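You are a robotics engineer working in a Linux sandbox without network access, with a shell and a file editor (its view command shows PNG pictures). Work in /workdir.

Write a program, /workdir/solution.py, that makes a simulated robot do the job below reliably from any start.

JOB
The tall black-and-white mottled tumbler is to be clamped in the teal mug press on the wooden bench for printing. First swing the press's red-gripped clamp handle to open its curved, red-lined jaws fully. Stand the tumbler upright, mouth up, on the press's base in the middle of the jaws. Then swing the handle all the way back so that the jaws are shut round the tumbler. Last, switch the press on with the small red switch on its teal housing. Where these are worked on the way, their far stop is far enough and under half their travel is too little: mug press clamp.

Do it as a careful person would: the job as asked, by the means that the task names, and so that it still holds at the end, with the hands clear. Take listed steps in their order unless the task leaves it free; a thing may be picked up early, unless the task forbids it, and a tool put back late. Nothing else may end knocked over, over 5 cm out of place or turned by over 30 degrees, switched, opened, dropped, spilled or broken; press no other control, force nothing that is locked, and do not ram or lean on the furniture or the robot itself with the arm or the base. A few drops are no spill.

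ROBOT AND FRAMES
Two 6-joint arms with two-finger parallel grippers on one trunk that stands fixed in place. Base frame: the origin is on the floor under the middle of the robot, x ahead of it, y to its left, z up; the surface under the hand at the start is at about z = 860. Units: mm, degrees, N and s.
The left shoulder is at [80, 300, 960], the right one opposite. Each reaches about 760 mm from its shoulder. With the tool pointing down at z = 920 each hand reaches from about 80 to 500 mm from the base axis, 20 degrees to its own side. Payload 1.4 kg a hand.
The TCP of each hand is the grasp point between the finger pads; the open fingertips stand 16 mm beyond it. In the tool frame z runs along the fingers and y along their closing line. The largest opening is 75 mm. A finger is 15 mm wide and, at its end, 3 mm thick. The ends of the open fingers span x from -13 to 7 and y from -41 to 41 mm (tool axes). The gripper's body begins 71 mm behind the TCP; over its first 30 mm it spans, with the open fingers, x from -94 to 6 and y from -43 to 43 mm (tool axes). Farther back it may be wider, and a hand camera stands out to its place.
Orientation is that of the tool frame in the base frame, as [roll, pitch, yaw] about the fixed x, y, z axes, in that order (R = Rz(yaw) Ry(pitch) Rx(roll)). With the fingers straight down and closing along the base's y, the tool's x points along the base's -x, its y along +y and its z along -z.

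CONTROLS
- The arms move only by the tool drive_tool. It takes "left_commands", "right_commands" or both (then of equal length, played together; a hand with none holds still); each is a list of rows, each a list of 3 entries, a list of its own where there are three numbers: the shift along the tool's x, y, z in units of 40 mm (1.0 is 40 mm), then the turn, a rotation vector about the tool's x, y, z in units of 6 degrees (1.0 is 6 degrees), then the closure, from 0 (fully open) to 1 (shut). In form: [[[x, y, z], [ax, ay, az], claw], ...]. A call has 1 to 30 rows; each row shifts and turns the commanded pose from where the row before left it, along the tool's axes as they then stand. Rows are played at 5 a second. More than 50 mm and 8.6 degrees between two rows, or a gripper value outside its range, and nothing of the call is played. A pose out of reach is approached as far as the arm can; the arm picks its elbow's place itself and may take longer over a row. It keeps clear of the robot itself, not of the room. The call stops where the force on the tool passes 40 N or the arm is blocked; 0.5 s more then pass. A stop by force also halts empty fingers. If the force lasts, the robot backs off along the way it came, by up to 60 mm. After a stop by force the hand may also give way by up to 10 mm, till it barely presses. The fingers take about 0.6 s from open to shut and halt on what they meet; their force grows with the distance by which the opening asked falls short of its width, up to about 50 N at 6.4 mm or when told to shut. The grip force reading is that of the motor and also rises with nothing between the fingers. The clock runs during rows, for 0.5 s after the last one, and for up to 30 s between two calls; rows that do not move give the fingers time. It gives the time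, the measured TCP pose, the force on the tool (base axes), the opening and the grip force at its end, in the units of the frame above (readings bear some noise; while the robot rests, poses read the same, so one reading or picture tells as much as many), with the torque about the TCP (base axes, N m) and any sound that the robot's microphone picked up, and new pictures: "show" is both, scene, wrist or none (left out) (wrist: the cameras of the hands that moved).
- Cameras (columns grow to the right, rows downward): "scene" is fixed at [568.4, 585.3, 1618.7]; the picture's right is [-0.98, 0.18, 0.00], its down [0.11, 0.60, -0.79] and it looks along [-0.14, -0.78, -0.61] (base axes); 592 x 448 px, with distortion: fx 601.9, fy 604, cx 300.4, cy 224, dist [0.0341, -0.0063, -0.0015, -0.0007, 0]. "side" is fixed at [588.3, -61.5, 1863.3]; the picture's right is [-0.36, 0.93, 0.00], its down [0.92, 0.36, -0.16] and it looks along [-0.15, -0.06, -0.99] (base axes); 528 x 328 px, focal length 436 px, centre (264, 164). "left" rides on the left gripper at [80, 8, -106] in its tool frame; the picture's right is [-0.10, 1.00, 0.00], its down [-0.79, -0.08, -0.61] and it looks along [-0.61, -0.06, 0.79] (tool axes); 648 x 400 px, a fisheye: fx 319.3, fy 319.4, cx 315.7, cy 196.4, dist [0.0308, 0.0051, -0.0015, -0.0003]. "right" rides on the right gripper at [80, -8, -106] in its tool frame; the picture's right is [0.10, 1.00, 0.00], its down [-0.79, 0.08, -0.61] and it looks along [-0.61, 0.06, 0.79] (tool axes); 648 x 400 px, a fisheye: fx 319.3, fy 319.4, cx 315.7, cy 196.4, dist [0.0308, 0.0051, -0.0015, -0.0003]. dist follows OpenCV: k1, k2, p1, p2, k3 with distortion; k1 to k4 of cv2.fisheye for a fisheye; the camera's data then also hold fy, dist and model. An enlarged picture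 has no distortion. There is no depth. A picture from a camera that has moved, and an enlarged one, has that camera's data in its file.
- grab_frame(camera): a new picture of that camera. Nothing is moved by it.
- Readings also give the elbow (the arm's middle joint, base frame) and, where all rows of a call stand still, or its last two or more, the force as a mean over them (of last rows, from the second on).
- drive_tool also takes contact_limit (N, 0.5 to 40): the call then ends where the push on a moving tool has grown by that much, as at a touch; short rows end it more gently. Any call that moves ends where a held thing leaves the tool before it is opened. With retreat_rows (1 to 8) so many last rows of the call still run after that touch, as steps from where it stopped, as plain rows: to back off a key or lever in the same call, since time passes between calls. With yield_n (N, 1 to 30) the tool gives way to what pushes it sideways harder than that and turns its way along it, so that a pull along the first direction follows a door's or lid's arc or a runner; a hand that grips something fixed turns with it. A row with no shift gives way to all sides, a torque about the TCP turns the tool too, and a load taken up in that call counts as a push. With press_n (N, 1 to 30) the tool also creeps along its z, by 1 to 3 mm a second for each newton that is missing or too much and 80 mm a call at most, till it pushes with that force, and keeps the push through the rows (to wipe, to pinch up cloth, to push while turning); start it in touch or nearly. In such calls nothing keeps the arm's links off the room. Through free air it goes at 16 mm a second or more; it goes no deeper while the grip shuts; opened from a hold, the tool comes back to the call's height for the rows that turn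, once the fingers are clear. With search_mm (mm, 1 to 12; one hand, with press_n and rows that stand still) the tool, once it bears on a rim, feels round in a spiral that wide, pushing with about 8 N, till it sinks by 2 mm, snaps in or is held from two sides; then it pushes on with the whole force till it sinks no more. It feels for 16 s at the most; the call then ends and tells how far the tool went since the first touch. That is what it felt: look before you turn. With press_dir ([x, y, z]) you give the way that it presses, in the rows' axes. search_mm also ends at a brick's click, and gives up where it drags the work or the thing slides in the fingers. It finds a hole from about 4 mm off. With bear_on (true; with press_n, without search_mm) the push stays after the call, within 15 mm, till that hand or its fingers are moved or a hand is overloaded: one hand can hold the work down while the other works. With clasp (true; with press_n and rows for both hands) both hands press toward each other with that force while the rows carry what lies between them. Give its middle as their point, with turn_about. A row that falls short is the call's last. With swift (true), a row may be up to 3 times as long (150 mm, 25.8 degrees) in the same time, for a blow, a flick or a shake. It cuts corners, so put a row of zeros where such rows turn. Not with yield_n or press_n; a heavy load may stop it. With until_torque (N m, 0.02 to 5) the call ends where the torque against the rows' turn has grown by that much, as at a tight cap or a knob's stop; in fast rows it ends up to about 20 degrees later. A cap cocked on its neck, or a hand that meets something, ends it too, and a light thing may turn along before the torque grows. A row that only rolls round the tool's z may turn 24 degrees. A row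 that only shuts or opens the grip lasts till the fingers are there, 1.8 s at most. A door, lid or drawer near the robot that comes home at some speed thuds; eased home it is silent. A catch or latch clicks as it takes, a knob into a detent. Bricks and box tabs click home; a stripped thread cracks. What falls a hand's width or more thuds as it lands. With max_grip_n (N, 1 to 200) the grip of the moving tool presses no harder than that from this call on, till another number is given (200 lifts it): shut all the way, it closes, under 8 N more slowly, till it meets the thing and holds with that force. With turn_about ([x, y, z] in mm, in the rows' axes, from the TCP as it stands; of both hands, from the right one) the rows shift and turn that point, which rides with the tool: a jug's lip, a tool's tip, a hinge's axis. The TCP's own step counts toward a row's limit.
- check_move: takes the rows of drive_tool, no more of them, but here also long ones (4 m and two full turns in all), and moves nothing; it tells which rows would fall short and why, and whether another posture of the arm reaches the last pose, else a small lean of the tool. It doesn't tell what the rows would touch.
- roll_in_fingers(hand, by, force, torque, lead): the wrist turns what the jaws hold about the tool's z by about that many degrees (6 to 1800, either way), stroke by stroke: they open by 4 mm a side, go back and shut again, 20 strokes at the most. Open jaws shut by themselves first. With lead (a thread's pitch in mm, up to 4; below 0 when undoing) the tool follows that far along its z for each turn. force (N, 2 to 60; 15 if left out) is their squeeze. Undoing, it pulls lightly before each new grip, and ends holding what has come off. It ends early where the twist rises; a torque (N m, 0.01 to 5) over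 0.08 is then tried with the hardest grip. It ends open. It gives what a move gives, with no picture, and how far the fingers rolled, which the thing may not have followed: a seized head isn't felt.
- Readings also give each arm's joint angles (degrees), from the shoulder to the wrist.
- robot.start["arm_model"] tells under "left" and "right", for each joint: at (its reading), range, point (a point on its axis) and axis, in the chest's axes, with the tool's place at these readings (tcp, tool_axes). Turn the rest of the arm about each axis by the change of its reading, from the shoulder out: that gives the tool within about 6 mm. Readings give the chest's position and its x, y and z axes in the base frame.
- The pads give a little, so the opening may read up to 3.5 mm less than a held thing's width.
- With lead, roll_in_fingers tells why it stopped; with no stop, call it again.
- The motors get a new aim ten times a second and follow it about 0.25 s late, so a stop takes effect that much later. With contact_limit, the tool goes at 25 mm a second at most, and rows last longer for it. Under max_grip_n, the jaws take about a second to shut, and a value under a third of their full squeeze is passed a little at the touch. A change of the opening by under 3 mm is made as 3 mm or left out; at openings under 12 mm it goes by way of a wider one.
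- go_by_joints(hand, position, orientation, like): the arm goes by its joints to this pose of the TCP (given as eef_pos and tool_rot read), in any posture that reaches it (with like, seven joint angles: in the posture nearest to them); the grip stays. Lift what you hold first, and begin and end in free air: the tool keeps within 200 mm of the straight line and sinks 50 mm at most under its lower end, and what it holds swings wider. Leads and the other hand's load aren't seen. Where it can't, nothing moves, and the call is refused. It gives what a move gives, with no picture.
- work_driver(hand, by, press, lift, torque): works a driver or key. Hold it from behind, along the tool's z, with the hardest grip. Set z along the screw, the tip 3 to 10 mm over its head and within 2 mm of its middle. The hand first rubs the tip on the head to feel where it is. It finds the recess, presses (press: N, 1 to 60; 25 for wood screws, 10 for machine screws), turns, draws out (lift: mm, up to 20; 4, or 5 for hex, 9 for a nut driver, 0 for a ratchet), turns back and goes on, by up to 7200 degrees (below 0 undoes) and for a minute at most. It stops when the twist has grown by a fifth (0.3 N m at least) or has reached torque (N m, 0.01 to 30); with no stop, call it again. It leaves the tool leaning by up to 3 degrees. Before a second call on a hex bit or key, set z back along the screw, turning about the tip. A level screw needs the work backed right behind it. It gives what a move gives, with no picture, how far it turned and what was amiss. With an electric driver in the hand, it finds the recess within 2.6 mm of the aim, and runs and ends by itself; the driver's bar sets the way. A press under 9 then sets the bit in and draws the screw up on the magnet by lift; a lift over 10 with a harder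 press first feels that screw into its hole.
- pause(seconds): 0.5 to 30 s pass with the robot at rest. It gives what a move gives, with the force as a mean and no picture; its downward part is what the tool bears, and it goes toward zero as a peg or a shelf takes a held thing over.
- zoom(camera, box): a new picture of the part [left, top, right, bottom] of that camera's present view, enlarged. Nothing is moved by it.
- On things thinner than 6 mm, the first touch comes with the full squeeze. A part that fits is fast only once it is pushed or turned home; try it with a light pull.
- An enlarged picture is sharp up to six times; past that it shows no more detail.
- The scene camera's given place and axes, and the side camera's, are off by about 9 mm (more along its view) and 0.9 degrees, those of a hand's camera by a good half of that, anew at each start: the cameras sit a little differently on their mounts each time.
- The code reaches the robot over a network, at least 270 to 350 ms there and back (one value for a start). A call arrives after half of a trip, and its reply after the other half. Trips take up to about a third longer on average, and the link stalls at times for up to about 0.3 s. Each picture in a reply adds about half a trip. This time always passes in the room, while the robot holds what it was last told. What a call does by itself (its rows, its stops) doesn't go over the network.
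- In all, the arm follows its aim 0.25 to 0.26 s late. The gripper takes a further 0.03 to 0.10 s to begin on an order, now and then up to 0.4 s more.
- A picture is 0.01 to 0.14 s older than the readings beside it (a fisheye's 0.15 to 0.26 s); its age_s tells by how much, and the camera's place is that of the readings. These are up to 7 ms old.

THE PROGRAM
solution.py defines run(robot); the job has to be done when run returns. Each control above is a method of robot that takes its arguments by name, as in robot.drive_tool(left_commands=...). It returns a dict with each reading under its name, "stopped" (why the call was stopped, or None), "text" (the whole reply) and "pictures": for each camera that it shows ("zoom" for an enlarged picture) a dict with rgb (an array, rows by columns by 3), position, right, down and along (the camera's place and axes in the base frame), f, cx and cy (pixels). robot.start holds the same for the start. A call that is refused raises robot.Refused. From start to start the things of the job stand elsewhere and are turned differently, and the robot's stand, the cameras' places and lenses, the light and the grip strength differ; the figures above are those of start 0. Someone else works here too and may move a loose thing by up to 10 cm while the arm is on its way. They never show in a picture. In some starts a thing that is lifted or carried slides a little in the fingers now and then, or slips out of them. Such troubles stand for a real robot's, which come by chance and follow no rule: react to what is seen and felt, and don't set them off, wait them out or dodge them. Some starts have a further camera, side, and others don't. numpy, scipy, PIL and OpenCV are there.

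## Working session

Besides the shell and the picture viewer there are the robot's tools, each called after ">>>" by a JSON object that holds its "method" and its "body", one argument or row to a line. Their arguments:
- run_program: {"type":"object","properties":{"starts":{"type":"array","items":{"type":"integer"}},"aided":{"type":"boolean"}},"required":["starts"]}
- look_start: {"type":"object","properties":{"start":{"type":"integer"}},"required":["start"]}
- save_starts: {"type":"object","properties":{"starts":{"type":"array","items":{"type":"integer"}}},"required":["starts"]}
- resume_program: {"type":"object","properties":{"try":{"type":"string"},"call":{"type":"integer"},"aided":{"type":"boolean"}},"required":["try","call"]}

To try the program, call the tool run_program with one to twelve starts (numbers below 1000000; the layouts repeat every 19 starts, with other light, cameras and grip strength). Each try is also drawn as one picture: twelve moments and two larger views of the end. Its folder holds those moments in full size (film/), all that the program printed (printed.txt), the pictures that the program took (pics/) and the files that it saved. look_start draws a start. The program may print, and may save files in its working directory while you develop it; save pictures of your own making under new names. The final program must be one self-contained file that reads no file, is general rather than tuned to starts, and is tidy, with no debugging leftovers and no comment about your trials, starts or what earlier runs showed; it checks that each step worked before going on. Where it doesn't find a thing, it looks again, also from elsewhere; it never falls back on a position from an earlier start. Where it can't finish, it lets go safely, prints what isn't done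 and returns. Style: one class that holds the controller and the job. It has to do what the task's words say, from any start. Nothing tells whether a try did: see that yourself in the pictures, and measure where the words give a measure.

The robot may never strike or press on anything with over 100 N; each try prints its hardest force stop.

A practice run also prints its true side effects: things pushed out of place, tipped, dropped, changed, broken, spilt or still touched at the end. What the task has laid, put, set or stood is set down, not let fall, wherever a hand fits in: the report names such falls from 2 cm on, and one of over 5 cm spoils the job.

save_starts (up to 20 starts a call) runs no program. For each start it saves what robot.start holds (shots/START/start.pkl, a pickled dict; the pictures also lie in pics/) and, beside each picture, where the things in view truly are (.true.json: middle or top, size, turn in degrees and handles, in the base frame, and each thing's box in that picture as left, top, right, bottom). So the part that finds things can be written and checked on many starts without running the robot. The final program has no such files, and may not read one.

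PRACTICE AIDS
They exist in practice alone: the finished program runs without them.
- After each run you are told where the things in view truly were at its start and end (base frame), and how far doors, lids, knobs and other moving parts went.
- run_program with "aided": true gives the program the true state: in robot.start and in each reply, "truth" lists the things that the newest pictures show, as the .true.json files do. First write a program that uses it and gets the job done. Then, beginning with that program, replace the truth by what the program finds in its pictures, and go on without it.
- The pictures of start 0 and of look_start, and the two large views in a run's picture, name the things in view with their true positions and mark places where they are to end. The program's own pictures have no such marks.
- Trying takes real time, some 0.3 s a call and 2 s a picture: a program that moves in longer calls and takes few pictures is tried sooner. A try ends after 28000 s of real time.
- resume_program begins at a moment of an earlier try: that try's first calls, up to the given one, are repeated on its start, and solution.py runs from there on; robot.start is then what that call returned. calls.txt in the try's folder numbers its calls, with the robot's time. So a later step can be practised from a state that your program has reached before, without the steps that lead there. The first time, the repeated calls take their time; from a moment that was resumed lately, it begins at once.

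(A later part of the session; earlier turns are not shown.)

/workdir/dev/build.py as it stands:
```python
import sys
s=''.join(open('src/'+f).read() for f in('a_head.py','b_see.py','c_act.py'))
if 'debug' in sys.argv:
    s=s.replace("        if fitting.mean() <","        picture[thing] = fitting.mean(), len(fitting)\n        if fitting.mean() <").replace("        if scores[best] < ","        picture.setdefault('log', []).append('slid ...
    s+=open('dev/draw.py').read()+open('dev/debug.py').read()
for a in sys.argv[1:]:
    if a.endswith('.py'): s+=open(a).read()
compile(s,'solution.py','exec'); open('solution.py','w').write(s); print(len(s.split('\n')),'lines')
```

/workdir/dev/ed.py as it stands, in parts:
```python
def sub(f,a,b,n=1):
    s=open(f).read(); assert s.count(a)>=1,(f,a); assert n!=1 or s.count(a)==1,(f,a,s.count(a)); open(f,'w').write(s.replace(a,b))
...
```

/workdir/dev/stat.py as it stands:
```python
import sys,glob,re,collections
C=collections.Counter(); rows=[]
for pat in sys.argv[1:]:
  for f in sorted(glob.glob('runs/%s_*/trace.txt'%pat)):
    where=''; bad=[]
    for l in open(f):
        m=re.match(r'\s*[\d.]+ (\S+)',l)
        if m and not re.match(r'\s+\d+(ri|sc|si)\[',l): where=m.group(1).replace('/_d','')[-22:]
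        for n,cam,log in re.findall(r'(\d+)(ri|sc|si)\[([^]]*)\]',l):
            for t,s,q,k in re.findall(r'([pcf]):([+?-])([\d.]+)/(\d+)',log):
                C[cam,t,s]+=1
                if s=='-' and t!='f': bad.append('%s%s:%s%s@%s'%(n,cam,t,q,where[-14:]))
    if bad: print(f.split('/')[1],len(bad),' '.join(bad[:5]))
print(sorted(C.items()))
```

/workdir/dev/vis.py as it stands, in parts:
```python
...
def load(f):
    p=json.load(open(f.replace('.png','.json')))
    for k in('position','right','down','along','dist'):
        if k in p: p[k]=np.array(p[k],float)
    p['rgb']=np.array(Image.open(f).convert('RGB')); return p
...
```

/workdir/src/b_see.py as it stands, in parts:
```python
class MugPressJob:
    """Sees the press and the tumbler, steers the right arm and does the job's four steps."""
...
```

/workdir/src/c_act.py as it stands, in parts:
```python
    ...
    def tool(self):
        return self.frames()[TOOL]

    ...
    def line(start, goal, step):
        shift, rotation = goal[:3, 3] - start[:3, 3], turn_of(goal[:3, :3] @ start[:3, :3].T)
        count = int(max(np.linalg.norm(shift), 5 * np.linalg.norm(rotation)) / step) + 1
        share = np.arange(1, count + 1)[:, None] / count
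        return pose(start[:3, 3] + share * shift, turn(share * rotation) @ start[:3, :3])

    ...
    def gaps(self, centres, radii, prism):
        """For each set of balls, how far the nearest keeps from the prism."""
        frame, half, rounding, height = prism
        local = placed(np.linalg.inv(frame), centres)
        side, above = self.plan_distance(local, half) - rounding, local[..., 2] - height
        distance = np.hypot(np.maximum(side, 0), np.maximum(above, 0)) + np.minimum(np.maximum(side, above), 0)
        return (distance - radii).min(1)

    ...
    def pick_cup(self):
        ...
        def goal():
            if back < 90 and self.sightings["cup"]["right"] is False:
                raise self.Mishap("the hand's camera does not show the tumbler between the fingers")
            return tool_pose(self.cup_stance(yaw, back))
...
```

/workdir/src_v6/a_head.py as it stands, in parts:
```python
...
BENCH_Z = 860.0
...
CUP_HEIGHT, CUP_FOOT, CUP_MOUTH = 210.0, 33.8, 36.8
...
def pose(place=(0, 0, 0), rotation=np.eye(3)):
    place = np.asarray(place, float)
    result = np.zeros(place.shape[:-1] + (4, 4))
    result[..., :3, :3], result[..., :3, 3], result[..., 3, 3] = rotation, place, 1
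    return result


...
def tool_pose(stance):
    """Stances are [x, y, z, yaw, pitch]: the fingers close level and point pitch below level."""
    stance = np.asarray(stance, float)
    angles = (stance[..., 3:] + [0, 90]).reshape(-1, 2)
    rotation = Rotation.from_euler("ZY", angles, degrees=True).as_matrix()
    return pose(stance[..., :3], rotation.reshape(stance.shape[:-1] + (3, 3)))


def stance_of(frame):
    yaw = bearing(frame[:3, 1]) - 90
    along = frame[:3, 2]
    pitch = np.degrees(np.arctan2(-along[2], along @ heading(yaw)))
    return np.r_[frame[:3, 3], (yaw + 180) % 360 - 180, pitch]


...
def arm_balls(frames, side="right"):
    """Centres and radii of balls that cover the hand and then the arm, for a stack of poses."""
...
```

```bash
cd /workdir && python - <<'E'
exec(open('dev/ed.py').read())
sub(C,"""self.sightings["cup"]["right"] is False""","""self.sightings["cup"].get("right") is False""")
E
cat > dev/off11.py <<'E'
import pickle,json,types,os
exec(''.join(open('src/'+f).read() for f in('a_head.py','b_see.py','c_act.py')))
out={}
for s in sorted(int(d) for d in os.listdir('shots')):
    st=pickle.load(open(f'shots/{s}/start.pkl','rb')); T={}
    for c in st['pictures']:
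        for t in json.load(open(f'shots/{s}/pics/000_{c}.true.json'))['things']: T[t['name']]=t
    j=MugPressJob(types.SimpleNamespace(start=st))
    path=j.line(j.tool(),tool_pose(stance_of(j.tool())+[42,0,280,0,-44]),10)
    foot=np.r_[T['tall tumbler']['centre'][:2],BENCH_Z]
    g=j.gaps(*arm_balls(np.r_[j.tool()[None],path]),(pose(foot),(0,0),CUP_MOUTH,CUP_HEIGHT))
    out.setdefault(s%19,[]).append((g[0],g.min(),g.argmin(),*foot[:2],*j.tool()[:2,3]))
for k,v in sorted(out.items()):
    v=np.array(v); print(k,len(v),v[v[:,1].argmin()].round(0).tolist())
E
python dev/off11.py
```

```text
0 7 [169.0, 169.0, 2.0, 467.0, -26.0, 398.0, -299.0]
1 6 [70.0, 69.0, 9.0, 458.0, -238.0, 380.0, -406.0]
2 6 [37.0, 37.0, 0.0, 374.0, -159.0, 395.0, -299.0]
3 6 [52.0, 52.0, 14.0, 408.0, -142.0, 399.0, -301.0]
4 6 [80.0, 80.0, 0.0, 534.0, -149.0, 394.0, -298.0]
5 7 [61.0, 61.0, 0.0, 412.0, -239.0, 380.0, -407.0]
6 6 [77.0, 77.0, 14.0, 394.0, -223.0, 380.0, -407.0]
7 6 [121.0, 121.0, 12.0, 454.0, -72.0, 397.0, -299.0]
8 6 [16.0, 16.0, 8.0, 479.0, -192.0, 400.0, -300.0]
9 7 [6.0, 6.0, 0.0, 440.0, -239.0, 499.0, -302.0]
10 7 [27.0, 27.0, 0.0, 359.0, -179.0, 398.0, -300.0]
11 7 [26.0, 25.0, 12.0, 443.0, -168.0, 398.0, -300.0]
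12 6 [130.0, 130.0, 11.0, 393.0, -64.0, 398.0, -300.0]
13 6 [58.0, 58.0, 5.0, 460.0, -138.0, 397.0, -300.0]
14 6 [73.0, 73.0, 7.0, 502.0, -140.0, 396.0, -300.0]
15 6 [75.0, 75.0, 9.0, 486.0, -130.0, 399.0, -301.0]
16 6 [2.0, 2.0, 11.0, 443.0, -192.0, 394.0, -299.0]
17 6 [39.0, 39.0, 0.0, 478.0, -211.0, 306.0, -300.0]
18 6 [85.0, 85.0, 0.0, 551.0, -236.0, 305.0, -300.0]
```

```bash
cd /workdir && python dev/build.py debug
```

```text
1330 lines
```

>>> {"method": "run_program", "body": {
  "starts": [1016,256,200,231,123],
  "aided": true
}}

```text
start 1016: the program ran to its end; ended at 263 s after 99 calls; force stops 0; side effects: none; picture: runs/035_start1016/film.png
truly, at the start (base frame, mm): mug press clamp middle [663.0, -125.0, 928.0], turned to 0.0 degrees (shut 0.0, open 40.0); tall tumbler middle [440.0, -239.0, 965.0], turned 79.0 degrees; mug press cuff top [690.0, -160.0, 882.0], turned -90.0 degrees; mug press power switch middle [610.0, -288.0, 912.0], turned to -0.0 degrees (shut 0.0, open 44.0); jar candle middle [547.0, 412.0, 900.0], turned -12.0 degrees; badge blank middle [490.0, 100.0, 864.0], turned 90.0 degrees; mug press middle [710.0, -200.0, 935.0], turned -90.0 degrees; craft bench column 4 top drawer middle [597.0, -171.0, 727.0], slid to 0.0 (shut 0.0, open 410.0); craft paint bottle middle [635.0, 370.0, 907.0], turned -160.0 degrees; badge blank middle [565.0, 100.0, 864.0], turned 90.0 degrees; craft bench column 3 top drawer middle [592.0, 275.0, 706.0], slid to 0.0 (shut 0.0, open 410.0); badge press middle [685.0, 230.0, 922.0], turned -90.0 degrees; badge blank middle [640.0, 100.0, 864.0], turned 90.0 degrees; twine spool middle [717.0, 389.0, 890.0], turned -154.0 degrees; tag engraver start button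 middle [614.0, 550.0, 913.0], slid to -0.0 (shut 0.0, open 3.0); craft bench column 4 second drawer middle [597.0, -171.0, 580.0], slid to 0.0 (shut 0.0, open 410.0)
truly, at the end (base frame, mm): mug press clamp middle [663.0, -126.0, 928.0], turned to 0.0 degrees (shut 0.0, open 40.0); tall tumbler middle [693.0, -166.0, 987.0], turned 81.0 degrees; mug press cuff top [690.0, -160.0, 882.0], turned -90.0 degrees; mug press power switch middle [610.0, -288.0, 920.0], turned to 44.0 degrees (shut 0.0, open 44.0); jar candle middle [547.0, 412.0, 900.0], turned -12.0 degrees; badge blank middle [490.0, 100.0, 864.0], turned 90.0 degrees; craft paint bottle middle [635.0, 370.0, 907.0], turned -160.0 degrees; badge blank middle [565.0, 100.0, 864.0], turned 90.0 degrees; craft bench column 3 top drawer middle [592.0, 275.0, 706.0], slid to 0.0 (shut 0.0, open 410.0); badge press middle [685.0, 230.0, 922.0], turned -90.0 degrees; badge blank middle [640.0, 100.0, 864.0], turned 90.0 degrees; twine spool middle [717.0, 389.0, 890.0], turned -154.0 degrees; tag engraver start button middle [614.0, 550.0, 913.0], slid to -0.0 (shut 0.0, open 3.0); pet tag middle [480.0, 660.0, 861.0], turned -90.0 degrees; badge press lever middle [741.0, 230.0, 1084.0], turned to -0.0 degrees (shut 0.0, open 65.0); mug press middle [710.0, -200.0, 935.0], turned -90.0 degrees
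truly, parts that move: mug press clamp turns from 0 (shut) to 40 (open) degrees: 0 at the start, 0 to 40 on the way, 0 at the end; mug press power switch turns from 0 (shut) to 44 (open) degrees: -0 at the start, -0 to 44 on the way, 44 at the end; craft bench column 4 top drawer slides from 0 (shut) to 410 (open) mm: 0 at the start, 0 to 0 on the way, 0 at the end; craft bench column 3 top drawer slides from 0 (shut) to 410 (open) mm: 0 at the start, 0 to 0 on the way, 0 at the end; tag engraver start button slides from 0 (shut) to 3 (open) mm: -0 at the start, -0 to -0 on the way, -0 at the end; craft bench column 4 second drawer slides from 0 (shut) to 410 (open) mm: 0 at the start, 0 to 0 on the way, 0 at the end; badge press lever turns from 0 (shut) to 65 (open) degrees: -0 at the start, -0 to -0 on the way, -0 at the end
The tumbler is clamped in the press, and the press is on.
t 262.6 pics 91

start 256: the program ran to its end; ended at 338 s after 129 calls; force stops 0; side effects: none; picture: runs/035_start256/film.png
truly, at the start (base frame, mm): mug press clamp middle [663.0, -125.0, 928.0], turned to 0.0 degrees (shut 0.0, open 40.0); tall tumbler middle [440.0, -239.0, 965.0], turned 79.0 degrees; mug press cuff top [690.0, -160.0, 882.0], turned -90.0 degrees; mug press power switch middle [610.0, -288.0, 912.0], turned to -0.0 degrees (shut 0.0, open 44.0); jar candle middle [547.0, 412.0, 900.0], turned -12.0 degrees; mug press middle [710.0, -200.0, 935.0], turned -90.0 degrees; badge blank middle [490.0, 100.0, 864.0], turned 90.0 degrees; craft bench column 4 top drawer middle [597.0, -171.0, 727.0], slid to 0.0 (shut 0.0, open 410.0); craft paint bottle middle [635.0, 370.0, 907.0], turned -160.0 degrees; badge blank middle [565.0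, 100.0, 864.0], turned 90.0 degrees; craft bench column 3 top drawer middle [592.0, 275.0, 706.0], slid to 0.0 (shut 0.0, open 410.0); badge press middle [685.0, 230.0, 922.0], turned -90.0 degrees; badge blank middle [640.0, 100.0, 864.0], turned 90.0 degrees; tag engraver start button middle [614.0, 550.0, 913.0], slid to -0.0 (shut 0.0, open 3.0); twine spool middle [717.0, 389.0, 890.0], turned -154.0 degrees; craft bench column 4 second drawer middle [597.0, -171.0, 580.0], slid to 0.0 (shut 0.0, open 410.0)
truly, at the end (base frame, mm): mug press clamp middle [663.0, -126.0, 928.0], turned to 0.0 degrees (shut 0.0, open 40.0); tall tumbler middle [691.0, -165.0, 987.0], turned 102.0 degrees; mug press cuff top [690.0, -160.0, 882.0], turned -90.0 degrees; mug press power switch middle [610.0, -288.0, 920.0], turned to 44.0 degrees (shut 0.0, open 44.0); jar candle middle [547.0, 412.0, 900.0], turned -12.0 degrees; badge blank middle [490.0, 100.0, 864.0], turned 90.0 degrees; craft paint bottle middle [635.0, 370.0, 907.0], turned -160.0 degrees; badge blank middle [565.0, 100.0, 864.0], turned 90.0 degrees; craft bench column 3 top drawer middle [592.0, 275.0, 706.0], slid to 0.0 (shut 0.0, open 410.0); badge press middle [685.0, 230.0, 922.0], turned -90.0 degrees; badge blank middle [640.0, 100.0, 864.0], turned 90.0 degrees; tag engraver start button middle [614.0, 550.0, 913.0], slid to -0.0 (shut 0.0, open 3.0); twine spool middle [717.0, 389.0, 890.0], turned -154.0 degrees; pet tag middle [480.0, 660.0, 861.0], turned -90.0 degrees; badge press lever middle [741.0, 230.0, 1084.0], turned to -0.0 degrees (shut 0.0, open 65.0); mug press middle [710.0, -200.0, 935.0], turned -90.0 degrees
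truly, parts that move: mug press clamp turns from 0 (shut) to 40 (open) degrees: 0 at the start, 0 to 40 on the way, 0 at the end; mug press power switch turns from 0 (shut) to 44 (open) degrees: -0 at the start, -0 to 44 on the way, 44 at the end; craft bench column 4 top drawer slides from 0 (shut) to 410 (open) mm: 0 at the start, 0 to 0 on the way, 0 at the end; craft bench column 3 top drawer slides from 0 (shut) to 410 (open) mm: 0 at the start, 0 to 0 on the way, 0 at the end; tag engraver start button slides from 0 (shut) to 3 (open) mm: -0 at the start, -0 to -0 on the way, -0 at the end; craft bench column 4 second drawer slides from 0 (shut) to 410 (open) mm: 0 at the start, 0 to 0 on the way, 0 at the end; badge press lever turns from 0 (shut) to 65 (open) degrees: -0 at the start, -0 to -0 on the way, -0 at the end; craft bench column 3 second drawer slides from 0 (shut) to 410 (open) mm: 0 at the start, 0 to 0 on the way, 0 at the end
The tumbler is clamped in the press, and the press is on.
t 337.1 pics 116

start 200: the program ran to its end; ended at 282 s after 108 calls; force stops 0; side effects: none; picture: runs/035_start200/film.png
truly, at the start (base frame, mm): mug press clamp middle [613.0, -125.0, 928.0], turned to 0.0 degrees (shut 0.0, open 40.0); tall tumbler middle [359.0, -179.0, 965.0], turned -27.0 degrees; mug press cuff top [640.0, -160.0, 882.0], turned -90.0 degrees; mug press power switch middle [560.0, -288.0, 912.0], turned to -0.0 degrees (shut 0.0, open 44.0); jar candle middle [497.0, 412.0, 900.0], turned -12.0 degrees; craft paint bottle middle [585.0, 370.0, 907.0], turned -160.0 degrees; badge blank middle [440.0, 100.0, 864.0], turned 90.0 degrees; craft bench column 3 top drawer middle [542.0, 275.0, 706.0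], slid to 0.0 (shut 0.0, open 410.0); badge blank middle [515.0, 100.0, 864.0], turned 90.0 degrees; craft bench column 4 top drawer middle [547.0, -171.0, 727.0], slid to 0.0 (shut 0.0, open 410.0); badge press middle [635.0, 230.0, 922.0], turned -90.0 degrees; mug press middle [660.0, -200.0, 935.0], turned -90.0 degrees; badge blank middle [590.0, 100.0, 864.0], turned 90.0 degrees; twine spool middle [667.0, 389.0, 890.0], turned -154.0 degrees; tag engraver start button middle [564.0, 550.0, 913.0], slid to -0.0 (shut 0.0, open 3.0); badge press lever middle [691.0, 230.0, 1084.0], turned to -0.0 degrees (shut 0.0, open 65.0)
truly, at the end (base frame, mm): mug press clamp middle [613.0, -126.0, 928.0], turned to 0.0 degrees (shut 0.0, open 40.0); tall tumbler middle [640.0, -166.0, 987.0], turned -41.0 degrees; mug press cuff top [640.0, -160.0, 882.0], turned -90.0 degrees; mug press power switch middle [560.0, -288.0, 920.0], turned to 44.0 degrees (shut 0.0, open 44.0); jar candle middle [497.0, 412.0, 900.0], turned -12.0 degrees; craft paint bottle middle [585.0, 370.0, 907.0], turned -160.0 degrees; badge blank middle [440.0, 100.0, 864.0], turned 90.0 degrees; craft bench column 3 top drawer middle [542.0, 275.0, 706.0], slid to 0.0 (shut 0.0, open 410.0); badge blank middle [515.0, 100.0, 864.0], turned 90.0 degrees; badge press middle [635.0, 230.0, 922.0], turned -90.0 degrees; badge blank middle [590.0, 100.0, 864.0], turned 90.0 degrees; twine spool middle [667.0, 389.0, 890.0], turned -154.0 degrees; tag engraver start button middle [564.0, 550.0, 913.0], slid to -0.0 (shut 0.0, open 3.0); badge press lever middle [691.0, 230.0, 1084.0], turned to -0.0 degrees (shut 0.0, open 65.0); pet tag middle [430.0, 660.0, 861.0], turned -90.0 degrees; mug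 press middle [660.0, -200.0, 935.0], turned -90.0 degrees
truly, parts that move: mug press clamp turns from 0 (shut) to 40 (open) degrees: 0 at the start, 0 to 40 on the way, 0 at the end; mug press power switch turns from 0 (shut) to 44 (open) degrees: -0 at the start, -0 to 44 on the way, 44 at the end; craft bench column 3 top drawer slides from 0 (shut) to 410 (open) mm: 0 at the start, 0 to 0 on the way, 0 at the end; craft bench column 4 top drawer slides from 0 (shut) to 410 (open) mm: 0 at the start, 0 to 0 on the way, 0 at the end; tag engraver start button slides from 0 (shut) to 3 (open) mm: -0 at the start, -0 to -0 on the way, -0 at the end; badge press lever turns from 0 (shut) to 65 (open) degrees: -0 at the start, -0 to -0 on the way, -0 at the end; craft bench column 3 second drawer slides from 0 (shut) to 410 (open) mm: 0 at the start, 0 to 0 on the way, 0 at the end
The tumbler is clamped in the press, and the press is on.
t 281.6 pics 93

start 231: the program ran to its end; ended at 277 s after 116 calls; force stops 0; side effects: none; picture: runs/035_start231/film.png
truly, at the start (base frame, mm): mug press clamp middle [613.0, -125.0, 928.0], turned to 0.0 degrees (shut 0.0, open 40.0); tall tumbler middle [408.0, -142.0, 965.0], turned 105.0 degrees; mug press cuff top [640.0, -160.0, 882.0], turned -90.0 degrees; mug press power switch middle [560.0, -288.0, 912.0], turned to -0.0 degrees (shut 0.0, open 44.0); jar candle middle [497.0, 412.0, 900.0], turned -12.0 degrees; craft paint bottle middle [585.0, 370.0, 907.0], turned -160.0 degrees; badge blank middle [440.0, 100.0, 864.0], turned 90.0 degrees; craft bench column 3 top drawer middle [542.0, 275.0, 706.0], slid to 0.0 (shut 0.0, open 410.0); badge blank middle [515.0,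 100.0, 864.0], turned 90.0 degrees; craft bench column 4 top drawer middle [547.0, -171.0, 727.0], slid to 0.0 (shut 0.0, open 410.0); badge press middle [635.0, 230.0, 922.0], turned -90.0 degrees; mug press middle [660.0, -200.0, 935.0], turned -90.0 degrees; badge blank middle [590.0, 100.0, 864.0], turned 90.0 degrees; twine spool middle [667.0, 389.0, 890.0], turned -154.0 degrees; tag engraver start button middle [564.0, 550.0, 913.0], slid to -0.0 (shut 0.0, open 3.0); badge press lever middle [691.0, 230.0, 1084.0], turned to -0.0 degrees (shut 0.0, open 65.0)
truly, at the end (base frame, mm): mug press clamp middle [613.0, -126.0, 928.0], turned to 0.0 degrees (shut 0.0, open 40.0); tall tumbler middle [639.0, -165.0, 987.0], turned 92.0 degrees; mug press cuff top [640.0, -160.0, 882.0], turned -90.0 degrees; mug press power switch middle [560.0, -288.0, 920.0], turned to 44.0 degrees (shut 0.0, open 44.0); jar candle middle [497.0, 412.0, 900.0], turned -12.0 degrees; craft paint bottle middle [585.0, 370.0, 907.0], turned -160.0 degrees; badge blank middle [440.0, 100.0, 864.0], turned 90.0 degrees; craft bench column 3 top drawer middle [542.0, 275.0, 706.0], slid to 0.0 (shut 0.0, open 410.0); badge blank middle [515.0, 100.0, 864.0], turned 90.0 degrees; badge press middle [635.0, 230.0, 922.0], turned -90.0 degrees; badge blank middle [590.0, 100.0, 864.0], turned 90.0 degrees; twine spool middle [667.0, 389.0, 890.0], turned -154.0 degrees; tag engraver start button middle [564.0, 550.0, 913.0], slid to -0.0 (shut 0.0, open 3.0); badge press lever middle [691.0, 230.0, 1084.0], turned to -0.0 degrees (shut 0.0, open 65.0); pet tag middle [430.0, 660.0, 861.0], turned -90.0 degrees; mug press middle [660.0, -200.0, 935.0], turned -90.0 degrees
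truly, parts that move: mug press clamp turns from 0 (shut) to 40 (open) degrees: 0 at the start, 0 to 40 on the way, 0 at the end; mug press power switch turns from 0 (shut) to 44 (open) degrees: -0 at the start, -0 to 44 on the way, 44 at the end; craft bench column 3 top drawer slides from 0 (shut) to 410 (open) mm: 0 at the start, 0 to 0 on the way, 0 at the end; craft bench column 4 top drawer slides from 0 (shut) to 410 (open) mm: 0 at the start, 0 to 0 on the way, 0 at the end; tag engraver start button slides from 0 (shut) to 3 (open) mm: -0 at the start, -0 to -0 on the way, -0 at the end; badge press lever turns from 0 (shut) to 65 (open) degrees: -0 at the start, -0 to -0 on the way, -0 at the end; craft bench column 3 second drawer slides from 0 (shut) to 410 (open) mm: 0 at the start, 0 to 0 on the way, 0 at the end
The tumbler is clamped in the press, and the press is on.
t 276.3 pics 100

start 123: the program ran to its end; ended at 275 s after 104 calls; force stops 0; side effects: none; picture: runs/035_start123/film.png
truly, at the start (base frame, mm): mug press clamp middle [663.0, -125.0, 928.0], turned to 0.0 degrees (shut 0.0, open 40.0); tall tumbler middle [440.0, -239.0, 965.0], turned 79.0 degrees; mug press cuff top [690.0, -160.0, 882.0], turned -90.0 degrees; mug press power switch middle [610.0, -288.0, 912.0], turned to -0.0 degrees (shut 0.0, open 44.0); jar candle middle [547.0, 412.0, 900.0], turned -12.0 degrees; badge blank middle [490.0, 100.0, 864.0], turned 90.0 degrees; mug press middle [710.0, -200.0, 935.0], turned -90.0 degrees; craft bench column 4 top drawer middle [597.0, -171.0, 727.0], slid to 0.0 (shut 0.0, open 410.0); craft paint bottle middle [635.0, 370.0, 907.0], turned -160.0 degrees; badge blank middle [565.0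, 100.0, 864.0], turned 90.0 degrees; craft bench column 3 top drawer middle [592.0, 275.0, 706.0], slid to 0.0 (shut 0.0, open 410.0); badge press middle [685.0, 230.0, 922.0], turned -90.0 degrees; badge blank middle [640.0, 100.0, 864.0], turned 90.0 degrees; tag engraver start button middle [614.0, 550.0, 913.0], slid to -0.0 (shut 0.0, open 3.0); twine spool middle [717.0, 389.0, 890.0], turned -154.0 degrees; craft bench column 4 second drawer middle [597.0, -171.0, 580.0], slid to 0.0 (shut 0.0, open 410.0)
truly, at the end (base frame, mm): mug press clamp middle [663.0, -126.0, 928.0], turned to 0.0 degrees (shut 0.0, open 40.0); tall tumbler middle [692.0, -165.0, 987.0], turned 84.0 degrees; mug press cuff top [690.0, -160.0, 882.0], turned -90.0 degrees; mug press power switch middle [610.0, -288.0, 920.0], turned to 44.0 degrees (shut 0.0, open 44.0); jar candle middle [547.0, 412.0, 900.0], turned -12.0 degrees; badge blank middle [490.0, 100.0, 864.0], turned 90.0 degrees; craft paint bottle middle [635.0, 370.0, 907.0], turned -160.0 degrees; badge blank middle [565.0, 100.0, 864.0], turned 90.0 degrees; craft bench column 3 top drawer middle [592.0, 275.0, 706.0], slid to 0.0 (shut 0.0, open 410.0); badge press middle [685.0, 230.0, 922.0], turned -90.0 degrees; badge blank middle [640.0, 100.0, 864.0], turned 90.0 degrees; tag engraver start button middle [614.0, 550.0, 913.0], slid to -0.0 (shut 0.0, open 3.0); twine spool middle [717.0, 389.0, 890.0], turned -154.0 degrees; pet tag middle [480.0, 660.0, 861.0], turned -90.0 degrees; badge press lever middle [741.0, 230.0, 1084.0], turned to -0.0 degrees (shut 0.0, open 65.0); mug press middle [710.0, -200.0, 935.0], turned -90.0 degrees
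truly, parts that move: mug press clamp turns from 0 (shut) to 40 (open) degrees: 0 at the start, 0 to 40 on the way, 0 at the end; mug press power switch turns from 0 (shut) to 44 (open) degrees: -0 at the start, -0 to 44 on the way, 44 at the end; craft bench column 4 top drawer slides from 0 (shut) to 410 (open) mm: 0 at the start, 0 to 0 on the way, 0 at the end; craft bench column 3 top drawer slides from 0 (shut) to 410 (open) mm: 0 at the start, 0 to 0 on the way, 0 at the end; tag engraver start button slides from 0 (shut) to 3 (open) mm: -0 at the start, -0 to -0 on the way, -0 at the end; craft bench column 4 second drawer slides from 0 (shut) to 410 (open) mm: 0 at the start, 0 to 0 on the way, 0 at the end; air purifier door turns from 0 (shut) to 110 (open) degrees: 0 at the start, 0 to 0 on the way, 0 at the end; badge press lever turns from 0 (shut) to 65 (open) degrees: -0 at the start, -0 to -0 on the way, -0 at the end
The tumbler is clamped in the press, and the press is on.
t 274.1 pics 95
```

```bash
cd /workdir && python dev/stat.py 032 | cut -c1-420
```

```text
[]
```

```bash
cd /workdir && rm -rf src_v7 && cp -r src src_v7 && python dev/stat.py 035 | cut -c1-330; for s in 256 231; do echo == $s; awk '/^ *[0-9.]+ [a-z_]/{print $2}' runs/035_start$s/trace.txt | sed 's#/_d##' | grep -o '[a-z_]*/[a-z_]*$' | uniq -c | awk '{printf "%s:%s ",$2,$1}' | cut -c1-1100; echo; done
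```

```text
035_start1016 3 2si:p0.43@ 63ri:p0.46@seat_cup/servo 63ri:p0.54@seat_cup/servo
035_start123 16 2si:c0.21@ 41ri:p0.26@_han/leave_han 43ri:p0.14@ick_cup/travel 43ri:p0.48@ick_cup/travel 43ri:c0.35@ick_cup/travel
035_start200 4 1sc:c0.21@ 5ri:c0.14@rvey/look_roun 63ri:p0.50@seat_cup/servo 63ri:p0.52@seat_cup/servo
035_start231 10 1sc:c0.49@ 21ri:p0.28@/set_down/grip 23ri:p0.26@/set_down/grip 37sc:c0.46@ach_for/travel 39sc:c0.46@ach_for/travel
035_start256 23 1sc:c0.28@ 2si:p0.44@ 5ri:p0.43@rvey/look_roun 5ri:p0.40@rvey/look_roun 43ri:p0.09@ick_cup/travel
[(('ri', 'c', '+'), 241), (('ri', 'c', '-'), 15), (('ri', 'c', '?'), 18), (('ri', 'f', '+'), 20), (('ri', 'p', '+'), 287), (('ri', 'p', '-'), 30), (('ri', 'p', '?'), 1), (('sc', 'c', '+'), 148), (('sc', 'c', '-'), 8), (('sc', 'p', '+'), 173), (('si', 'c', '+'), 4), (('si', 'c', '-'), 1), (('si', 'p', '+'), 3), (('si', 'p', '-'),
== 256
survey/grip:2 survey/look_roun:1 pick_cup/grip:1 pick_cup/travel:2 pick_cup/servo:3 pick_cup/relax:1 pick_cup/grip:1 carry/servo:1 park_cup/carry:2 park_cup/set_down:1 set_down/relax:1 set_down/grip:1 park_cup/set_down:1 set_down/back_off:1 reach_for/grip:1 reach_for/travel:2 reach_for/servo:3 open_clam/free_catc:1 grip_hand/grip:1 free_catc/strain:7 open_clam/free_catc:1 leave_han/relax:1 leave_han/grip:1 free_catc/leave_han:1 reach_for/grip:1 reach_for/travel:1 reach_for/servo:4 swing_han/relax:1 grip_hand/grip:1 open_clam/swing_han:1 leave_han/relax:1 leave_han/grip:1 swing_han/leave_han:1 pick_cup/grip:1 pick_cup/travel:3 pick_cup/servo:3 pick_cup/relax:1 pick_cup/grip:1 carry/servo:2 seat_cup/carry:2 seat_cup/servo:4 seat_cup/set_down:1 set_down/relax:1 set_down/grip:1 seat_cup/set_down:1 set_down/back_off:1 pick_cup/grip:1 pick_cup/servo:5 pick_cup/relax:1 pick_cup/grip:1 seat_cup/servo:6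 seat_cup/set_down:1 set_down/relax:1 set_down/grip:1 seat_cup/set_down:1 set_down/back_off:1 reach_for/grip:1 reach_for/travel:1 reach_for/servo:6 swing_han/relax:1 grip_hand/grip:1 shut_clam/

== 231
survey/grip:2 survey/look_roun:1 pick_cup/grip:1 pick_cup/travel:2 pick_cup/servo:3 pick_cup/relax:1 pick_cup/grip:1 carry/servo:2 park_cup/carry:1 park_cup/set_down:1 set_down/relax:1 set_down/grip:1 park_cup/set_down:1 set_down/back_off:1 reach_for/grip:1 reach_for/travel:2 reach_for/servo:4 open_clam/free_catc:1 grip_hand/grip:1 free_catc/strain:7 open_clam/free_catc:1 leave_han/relax:1 leave_han/grip:1 free_catc/leave_han:1 reach_for/grip:1 reach_for/travel:1 reach_for/servo:2 swing_han/relax:1 grip_hand/grip:1 open_clam/swing_han:1 leave_han/relax:1 leave_han/grip:1 swing_han/leave_han:1 pick_cup/grip:1 pick_cup/look_roun:1 pick_cup/travel:1 pick_cup/servo:3 pick_cup/relax:1 pick_cup/grip:1 carry/servo:2 seat_cup/carry:2 seat_cup/servo:5 seat_cup/set_down:1 set_down/relax:1 set_down/grip:1 seat_cup/set_down:1 set_down/back_off:1 reach_for/grip:1 reach_for/travel:1 reach_for/servo:4 swing_han/relax:1 grip_hand/grip:1 shut_clam/swing_han:1 leave_han/relax:1 leave_han/grip:1 swing_han/leave_han:1 switch_on/grip:1 switch_on/travel:1 switch_on/servo:4 switch_on/strain:3 switch_on/rel
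```

```bash
cd /workdir && f(){ grep -E '^ +[0-9]+(ri|sc)\[' runs/035_start$1/trace.txt | sed -E 's/ +/ /g; s/ inhand \[[^]]*\]//; s/ sw -?[0-9.]+//; s/ press \[[^]]*\] [^ ]+//; s/\[ /[/g' | awk -v a=$2 -v b=$3 '{n=$1+0} n>=a && n<=b' | cut -c1-290; }; echo 123; f 123 38 50; echo 256; f 256 40 76
```

```text
123
 38ri[p:+0.74/152 c:?0.00/0] P [695.7 -157.8 -0.7 25.1 -0. ] cup [434.4 15.9 860. ] [-0.1 0.3] H [-1.5 3.6 14. -0.6 -3.9 0.6] TRUE cup [428.0, 11.0] tilt 0 foot 860.0 jaw 25.3
 39ri[p:+0.76/156 c:?0.00/0] P [695.7 -157.9 -0.7 25.1 -0. ] cup [434.5 15.8 860. ] [-0.1 0.3] H [-1.6 4.1 13.8 -0.5 -3.9 0.5] TRUE cup [428.0, 11.0] tilt 0 foot 860.0 jaw 25.3
 40sc[p:+0.88/325] 41ri[p:-0.26/195 p:+0.78/193] P [696. -158. -0.6 40. -0. ] cup [434.9 15.8 860. ] [-0.1 0.3] H [-12.7 2.8 -16.4 -2.5 1.2 0.9] TRUE cup [428.0, 11.0] tilt 0 foot 860.0 jaw 39.9
 42sc[p:+0.88/401 c:+0.84/106] 43ri[p:-0.14/234 p:-0.48/228 c:-0.35/75 c:-0.28/76] 44sc[p:+0.88/399 c:+0.85/116 c:+0.85/116] 45ri[p:-0.10/239 p:-0.49/229 c:-0.34/77 c:-0.32/77 c:-0.33/78 c:-0.55/75] P [695.7 -157.9 -0.6 40. -0. ] cup [434.9 15.7 860. ] [0. 0.] H [-10.4 2.3 -13. -1.9 1. 0.7
 46sc[p:+0.90/401 c:+0.80/116] 47ri[p:-0.48/214 p:-0.54/213 c:+0.71/77] P [695.7 -158. -0.6 40. -0. ] cup [434.7 15.3 860. ] [0. 0.] H [-8. 3.3 -10.1 -1.8 -0. 1. ] TRUE cup [428.0, 11.0] tilt 0 foot 860.0 jaw 39.9
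 48ri[p:-0.14/214] 49sc[p:+0.89/399 c:+0.82/116] 50ri[p:-0.15/214 p:+0.64/213 c:+0.86/80] P [695.7 -158. -0.6 40. -0. ] cup [434.7 15.3 860. ] [-0. 0.] H [-8.5 3.6 11.7 1. -5.1 0.3] TRUE cup [428.0, 11.0] tilt 0 foot 860.0 jaw 39.9
256
 40sc[p:+0.81/242] 41ri[p:+0.73/151] P [697.4 -163. -0.2 41.6 0. ] cup [429.2 5.4 859.9] [-0.1 0.1] H [-4. 1.3 -5.2 -1.8 0.4 0.2] TRUE cup [422.0, 7.0] tilt 0 foot 860.0 jaw 40.0
 42sc[p:+0.82/297 c:+0.80/49] 43ri[p:-0.09/145 p:-0.35/150 c:-0.29/63 c:-0.25/63] 44sc[p:+0.84/297 c:+0.80/49 c:+0.80/49] 45ri[p:-0.09/146 p:-0.34/151 c:-0.27/63 c:-0.25/63 c:-0.28/64 c:-0.39/64] P [697.8 -162.4 -0.2 40.3 0. ] cup [429.2 5.2 860. ] [0. -0.] H [-4.4 0.1 -3.9 -1.4 0.4 0.9] T
 46sc[p:+0.83/297 c:+0.90/100] 47ri[p:+0.51/230 c:+0.54/70] P [697.9 -162.2 -0.2 40.3 0. ] cup [429.5 5.6 860. ] [-0. 0.] H [-4.4 -1. 4. -0.2 -6.7 0.6] TRUE cup [422.0, 7.0] tilt 0 foot 860.0 jaw 40.0
 48sc[p:+0.83/297 c:+0.90/112] 49ri[p:+0.68/224 c:+0.77/77] P [698. -162.3 -0.2 40.3 0. ] cup [429.8 5.8 860. ] [-0. 0.] H [-4.8 -0.8 5.6 0.9 -6. 0.8] TRUE cup [422.0, 7.0] tilt 0 foot 860.0 jaw 40.0
 50ri[p:+0.70/215 c:+0.88/74] P [698.1 -162.3 -0.2 40.3 0. ] cup [430. 5.8 860. ] [-0. 0.] H [-5.1 -1.1 6.6 1. -5.9 0.8] TRUE cup [422.0, 7.0] tilt 0 foot 860.0 jaw 40.0
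 51ri[p:+0.73/186 c:+0.89/56] P [698.1 -162.3 -0.2 40.3 0. ] cup [429.9 5.9 860. ] [-0. 0.] H [-4.9 -1. 8. 1.2 -5.8 0.8] TRUE cup [422.0, 7.0] tilt 0 foot 860.0 jaw 40.0
 52ri[p:+0.75/136 c:+0.77/26] P [698.1 -162.4 -0.2 40.3 0. ] cup [430.1 5.8 860. ] [-0. 0.] H [-5. -0.8 9. 1.3 -5.8 0.8] TRUE cup [422.0, 7.0] tilt 0 foot 860.0 jaw 40.0
 53sc[p:+0.84/297 c:+0.95/43] 54ri[slide0/0.87 p:+0.81/122 c:+0.88/25] P [698.2 -162.5 -0.2 40.3 0. ] cup [430.7 7.5 881.3] [-0.5 -0.9] H [-5.1 -0.7 9.3 1.2 -5.6 0.8] TRUE cup [423.0, 9.0] tilt 1 foot 880.0 jaw 40.0
 55sc[p:+0.84/297 c:+0.98/44] 56ri[slide0/0.86 p:+0.82/125 c:+0.92/25] P [698.2 -162.4 -0.2 40.3 0. ] cup [429. 7.5 878.6] [-0.4 -0.4] H [-5. -0.9 9.8 1.2 -5.5 0.8] TRUE cup [421.0, 9.0] tilt 0 foot 878.0 jaw 40.0
 57sc[p:+0.83/297 c:+0.84/50] 58ri[slide0/0.90 p:+0.83/144 c:+0.96/25] P [698.3 -162.5 -0.2 40.3 0. ] cup [509.6 -101.6 876.5] [-0.4 1.9] H [-5.9 0.1 11.1 -0.7 -5.2 1.3] TRUE cup [502.0, -99.0] tilt 2 foot 874.0 jaw 40.0
 59sc[p:+0.83/283 c:+0.81/43] 60ri[slide-3/0.88 p:+0.80/141 c:+0.92/25] P [698.1 -162.4 -0.2 40.3 0. ] cup [551.9 -158.8 879.2] [-0.4 0.2] H [-4.7 -0.7 13.6 -1.2 -4.8 1.1] TRUE cup [544.0, -155.0] tilt 1 foot 874.0 jaw 40.0
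 61sc[p:+0.81/259 c:+0.79/42] 62ri[slide0/0.89 p:+0.75/110 c:+0.92/25] P [698.1 -162.4 -0.2 40.3 0. ] cup [564.9 -153.2 896.6] [-0.7 -0.6] H [-4.4 -0.8 14.1 -1.1 -4.8 0.9] TRUE cup [557.0, -150.0] tilt 0 foot 892.0 jaw 40.0
 63sc[p:+0.78/225 c:+0.79/34] 64ri[slide-3/0.87 p:+0.70/122 c:+0.80/25] P [698.1 -162.3 -0.2 40.3 0. ] cup [598.8 -154.6 896.3] [-0.4 -0.6] H [-4.3 -0.9 14.4 -1.1 -4.8 1.1] TRUE cup [591.0, -151.0] tilt 1 foot 890.0 jaw 40.0
 65sc[p:+0.80/161 c:+0.75/28] 66ri[slide-3/0.87 p:-0.48/106 p:-0.51/104 c:+0.92/25] P [698.3 -162.2 -0.2 40.2 0. ] cup [682.7 -154.2 895.3] [-0.4 -0.1] H [-4.8 -1.2 12.1 -0.9 -4.5 1. ] TRUE cup [675.0, -150.0] tilt 2 foot 888.0 jaw 40.0
 67sc[p:+0.91/127 c:+0.74/23] 68ri[slide0/0.88 p:+0.60/112 c:+0.92/25] P [698.4 -162.3 -0.2 40.2 0. ] cup [698.9 -167.9 895.8] [-0.1 -0.3] H [-5. -1. 13.8 -0.9 -4.2 -0. ] TRUE cup [692.0, -164.0] tilt 2 foot 887.0 jaw 40.0
 69ri[p:+0.57/110 c:+0.88/24] P [698.7 -161.5 -0.2 40.2 0. ] cup [704.2 -167.2 882. ] [-0. -0.] H [-3.8 -0.8 14.3 -0.9 -4.1 -0.3] TRUE cup [695.0, -166.0] tilt 0 foot 882.0 jaw 40.0
 70sc[p:+0.84/215 c:+0.92/85] 71ri[p:+0.77/192 c:+0.86/64] 72sc[p:+0.83/217 c:+0.92/85] 73ri[p:+0.80/178 c:+0.86/64] P [698.5 -161.5 -0.2 40.2 0. ] cup [704.7 -167.1 882. ] [-0.1 0.1] H [-3. -0.6 16. -1.2 -3.9 0.2] TRUE cup [695.0, -166.0] tilt 0 foot 882.0 jaw 40.0
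 74ri[p:+0.88/199 c:+0.92/74] P [698.5 -161.8 -0.2 40.2 0. ] cup [705.1 -167.8 882. ] [-0.1 0. ] H [-2.7 1. 15. -0.7 -3.1 0.2] TRUE cup [695.0, -166.0] tilt 0 foot 882.0 jaw 40.0
 75ri[p:+0.89/183 c:+0.92/74] P [698.5 -161.8 -0.2 40.2 0. ] cup [705.6 -167.9 882. ] [-0.1 0. ] H [-2.9 1.3 14.8 -0.7 -3. 0.2] TRUE cup [695.0, -166.0] tilt 0 foot 882.0 jaw 40.0
 76ri[p:+0.71/134 c:+0.96/53] P [698.6 -162.1 -0.2 40.2 0. ] cup [706. -168. 882.] [-0.1 0. ] H [-3.7 2.5 14.9 -0.8 -2.8 0.5] TRUE cup [695.0, -166.0] tilt 0 foot 882.0 jaw 40.0
```

```bash
cd /workdir && g(){ sed -E 's/ +/ /g; s/\/_d//; s/\[ /[/g' runs/$1/trace.txt | grep -vE '^ [0-9]+(ri|sc)\[|route' | grep -A8 -m1 'open_clam/swing_han/grip_hand' | sed -E 's/open_clam\///; s/ g [0-9.]+ *$//' | cut -c1-170; }; g 035_start123; echo; g 035_start200; python - <<'E'
import glob,re
import numpy as np
# jump of the hand's error at the picture taken after opening the jaws, and the drift of the readings in the next still call
for f in sorted(glob.glob('/workdir/runs/0[23][0-9]_*/trace.txt')):
    L=open(f).read().split('\n'); H=None
    for i,l in enumerate(L):
        m=re.search(r' H \[([^]]*)\]',l)
        if m:
            h=np.array(m.group(1).split(),float)
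            if 'open_clam/swing_han/leave_han' in L[i-1] and H is not None:
                st=lambda l:np.array(re.search(r'\[([^]]*)\]',l).group(1).split(),float)
                try: print(f.split('/')[3],'dH z %.0f pitch %.1f'%((h-H)[2],(h-H)[4]),'pitch',st(L[i-1])[4],end=' | ')
                except Exception: pass
            H=h
E
```

```text
121.6 swing_han/grip_hand/grip 0 [641.9 -45.1 963.4 31.1 26.9] lead [0. -0. 0.1 -0.1 -0.1 0. ] F [-4.5 -1.8 -0.2] o 19.5
125.1 swing_han 11 [673.1 -23.1 937.4 30.5 34.9] lead [0.1 -0.7 1.8 -7.7 -0. -0.1] F [-6.5 -3.2 2. ] o 19.0
126.5 swing_han/leave_han/relax 1 [683.5 -19.9 963.4 30.8 30.6] lead [0.1 -0.1 3.2 1.3 0.1 0.1] F [4.7 2. 4. ] o 19.0
129.1 swing_han/leave_han/grip 0 [676.9 -22.3 948.5 30.6 33.1] lead [0. 0.9 -0.5 1.5 -0.1 0.1] F [-1.6 -0.8 0.5] o 56.0
131.5 swing_han/leave_han 6 [625.1 -51.3 983.2 30.8 35.9] lead [-0.3 -1.2 -0.9 -0.3 -0.2 0. ] F [0.8 0.8 -2.2] o 56.0
135.3 stand_cup/pick_cup/grip 0 [616. -51. 963.4 31. 39.5] lead [-0.2 -1. -0.4 -0. -0.2 -0. ] F [-1.2 -0.1 -2.5] o 75.0
138.7 stand_cup/pick_cup/travel 6 [498.9 -125.8 1033.7 37.3 27.4] lead [-0.3 -0.9 1.1 -0.4 -0.4 -0.3] F [3.7 1.4 1.9] o 75.0
145.6 stand_cup/pick_cup/travel 8 [361.2 -49.5 976.8 40.2 14.9] lead [0.5 0.4 0.7 -0.8 0.9 0.4] F [0.9 -0.7 2.8] o 75.0
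148.2 stand_cup/pick_cup/servo 1 [365.5 -43.7 971.5 40.3 15.7] lead [0.5 0.3 -0.5 -0.7 0.8 0.4] F [-2.7 -3.5 -0.8] o 75.0

129.1 swing_han/grip_hand/grip 0 [584.1 -48.8 964. 32.1 26.7] lead [0. -0. -0. 0.1 0.2 -0. ] F [1.5 0.1 0.6] o 19.4
132.6 swing_han 11 [623.4 -23.1 963.5 30.9 29.9] lead [-0. 2.2 -1.2 -3.3 -0.5 -0.5] F [-13.4 -5.9 2.2] o 19.0
134.0 swing_han/leave_han/relax 1 [623.3 -23.6 964.6 30.8 29.9] lead [0. 0.1 0. -0.2 -0.1 -0. ] F [7. 3.2 2.7] o 19.0
137.0 swing_han/leave_han/grip 0 [623.1 -23.4 964.6 30.9 30. ] lead [0. 0.1 0.2 -0.4 0. 0. ] F [-0.2 0. 0.3] o 56.0
139.5 swing_han/leave_han 6 [574.1 -53.5 1006.8 31. 31. ] lead [-0.1 -0.8 -0. 0.9 -0.2 -0.4] F [6.1 3.5 0.7] o 56.0
143.3 stand_cup/pick_cup/grip 0 [573.3 -50.4 1005.9 31.5 31.9] lead [-0.3 -0.9 0.1 0.8 -0.4 -0.4] F [-0.4 -0.1 0.1] o 75.0
146.7 stand_cup/pick_cup/travel 6 [440.6 -108.7 988.1 36.6 21.4] lead [0.3 -0.3 0.2 -0.4 -0.2 0.3] F [3.8 0.7 0.9] o 75.0
151.1 stand_cup/pick_cup/travel 7 [308.1 -50.8 969. 45.1 15.6] lead [0. 0.2 0. -0.1 0.1 0.3] F [0.8 -0.7 2.8] o 75.0
153.6 stand_cup/pick_cup/servo 2 [316.3 -42.3 973. 45.4 15.2] lead [0. 0.4 -0.7 -0.2 0.1 0.4] F [-2.8 -2.9 -0.6] o 75.0
020_start107 dH z -0 pitch 0.0 pitch 30.7 | 020_start121 dH z 0 pitch 0.1 pitch 31.4 | 020_start127 dH z 1 pitch -0.2 pitch 29.7 | 020_start38 dH z 0 pitch 0.1 pitch 31.8 | 020_start49 dH z 1 pitch 0.4 pitch 31.7 | 020_start54 dH z 1 pitch 0.2 pitch 30.7 | 021_start107 dH z 0 pitch 0.2 pitch 29.8 | 021_start111 dH z -3 pitch 1.7 pitch 31.8 | 021_start111 dH z 12 pitch -2.4 pitch 30.1 | 021_start111 dH z -6 pitch 1.6 pitch 31.8 | 021_start123 dH z -5 pitch 1.3 pitch 36.7 | 021_start127 dH z -0 pitch 0.6 pitch 34.6 | 023_start105 dH z 1 pitch 0.2 pitch 31.7 | 023_start23 dH z 0 pitch 0.2 pitch 31.7 | 031_start1016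 dH z -17 pitch 4.0 pitch 36.4 | 035_start1016 dH z -3 pitch 0.0 pitch 31.2 | 035_start123 dH z -30 pitch 5.1 pitch 35.9 | 035_start200 dH z 0 pitch 0.3 pitch 31.0 | 035_start231 dH z 1 pitch 0.2 pitch 30.1 | 035_start256 dH z -19 pitch 4.8 pitch 31.4 | 
```

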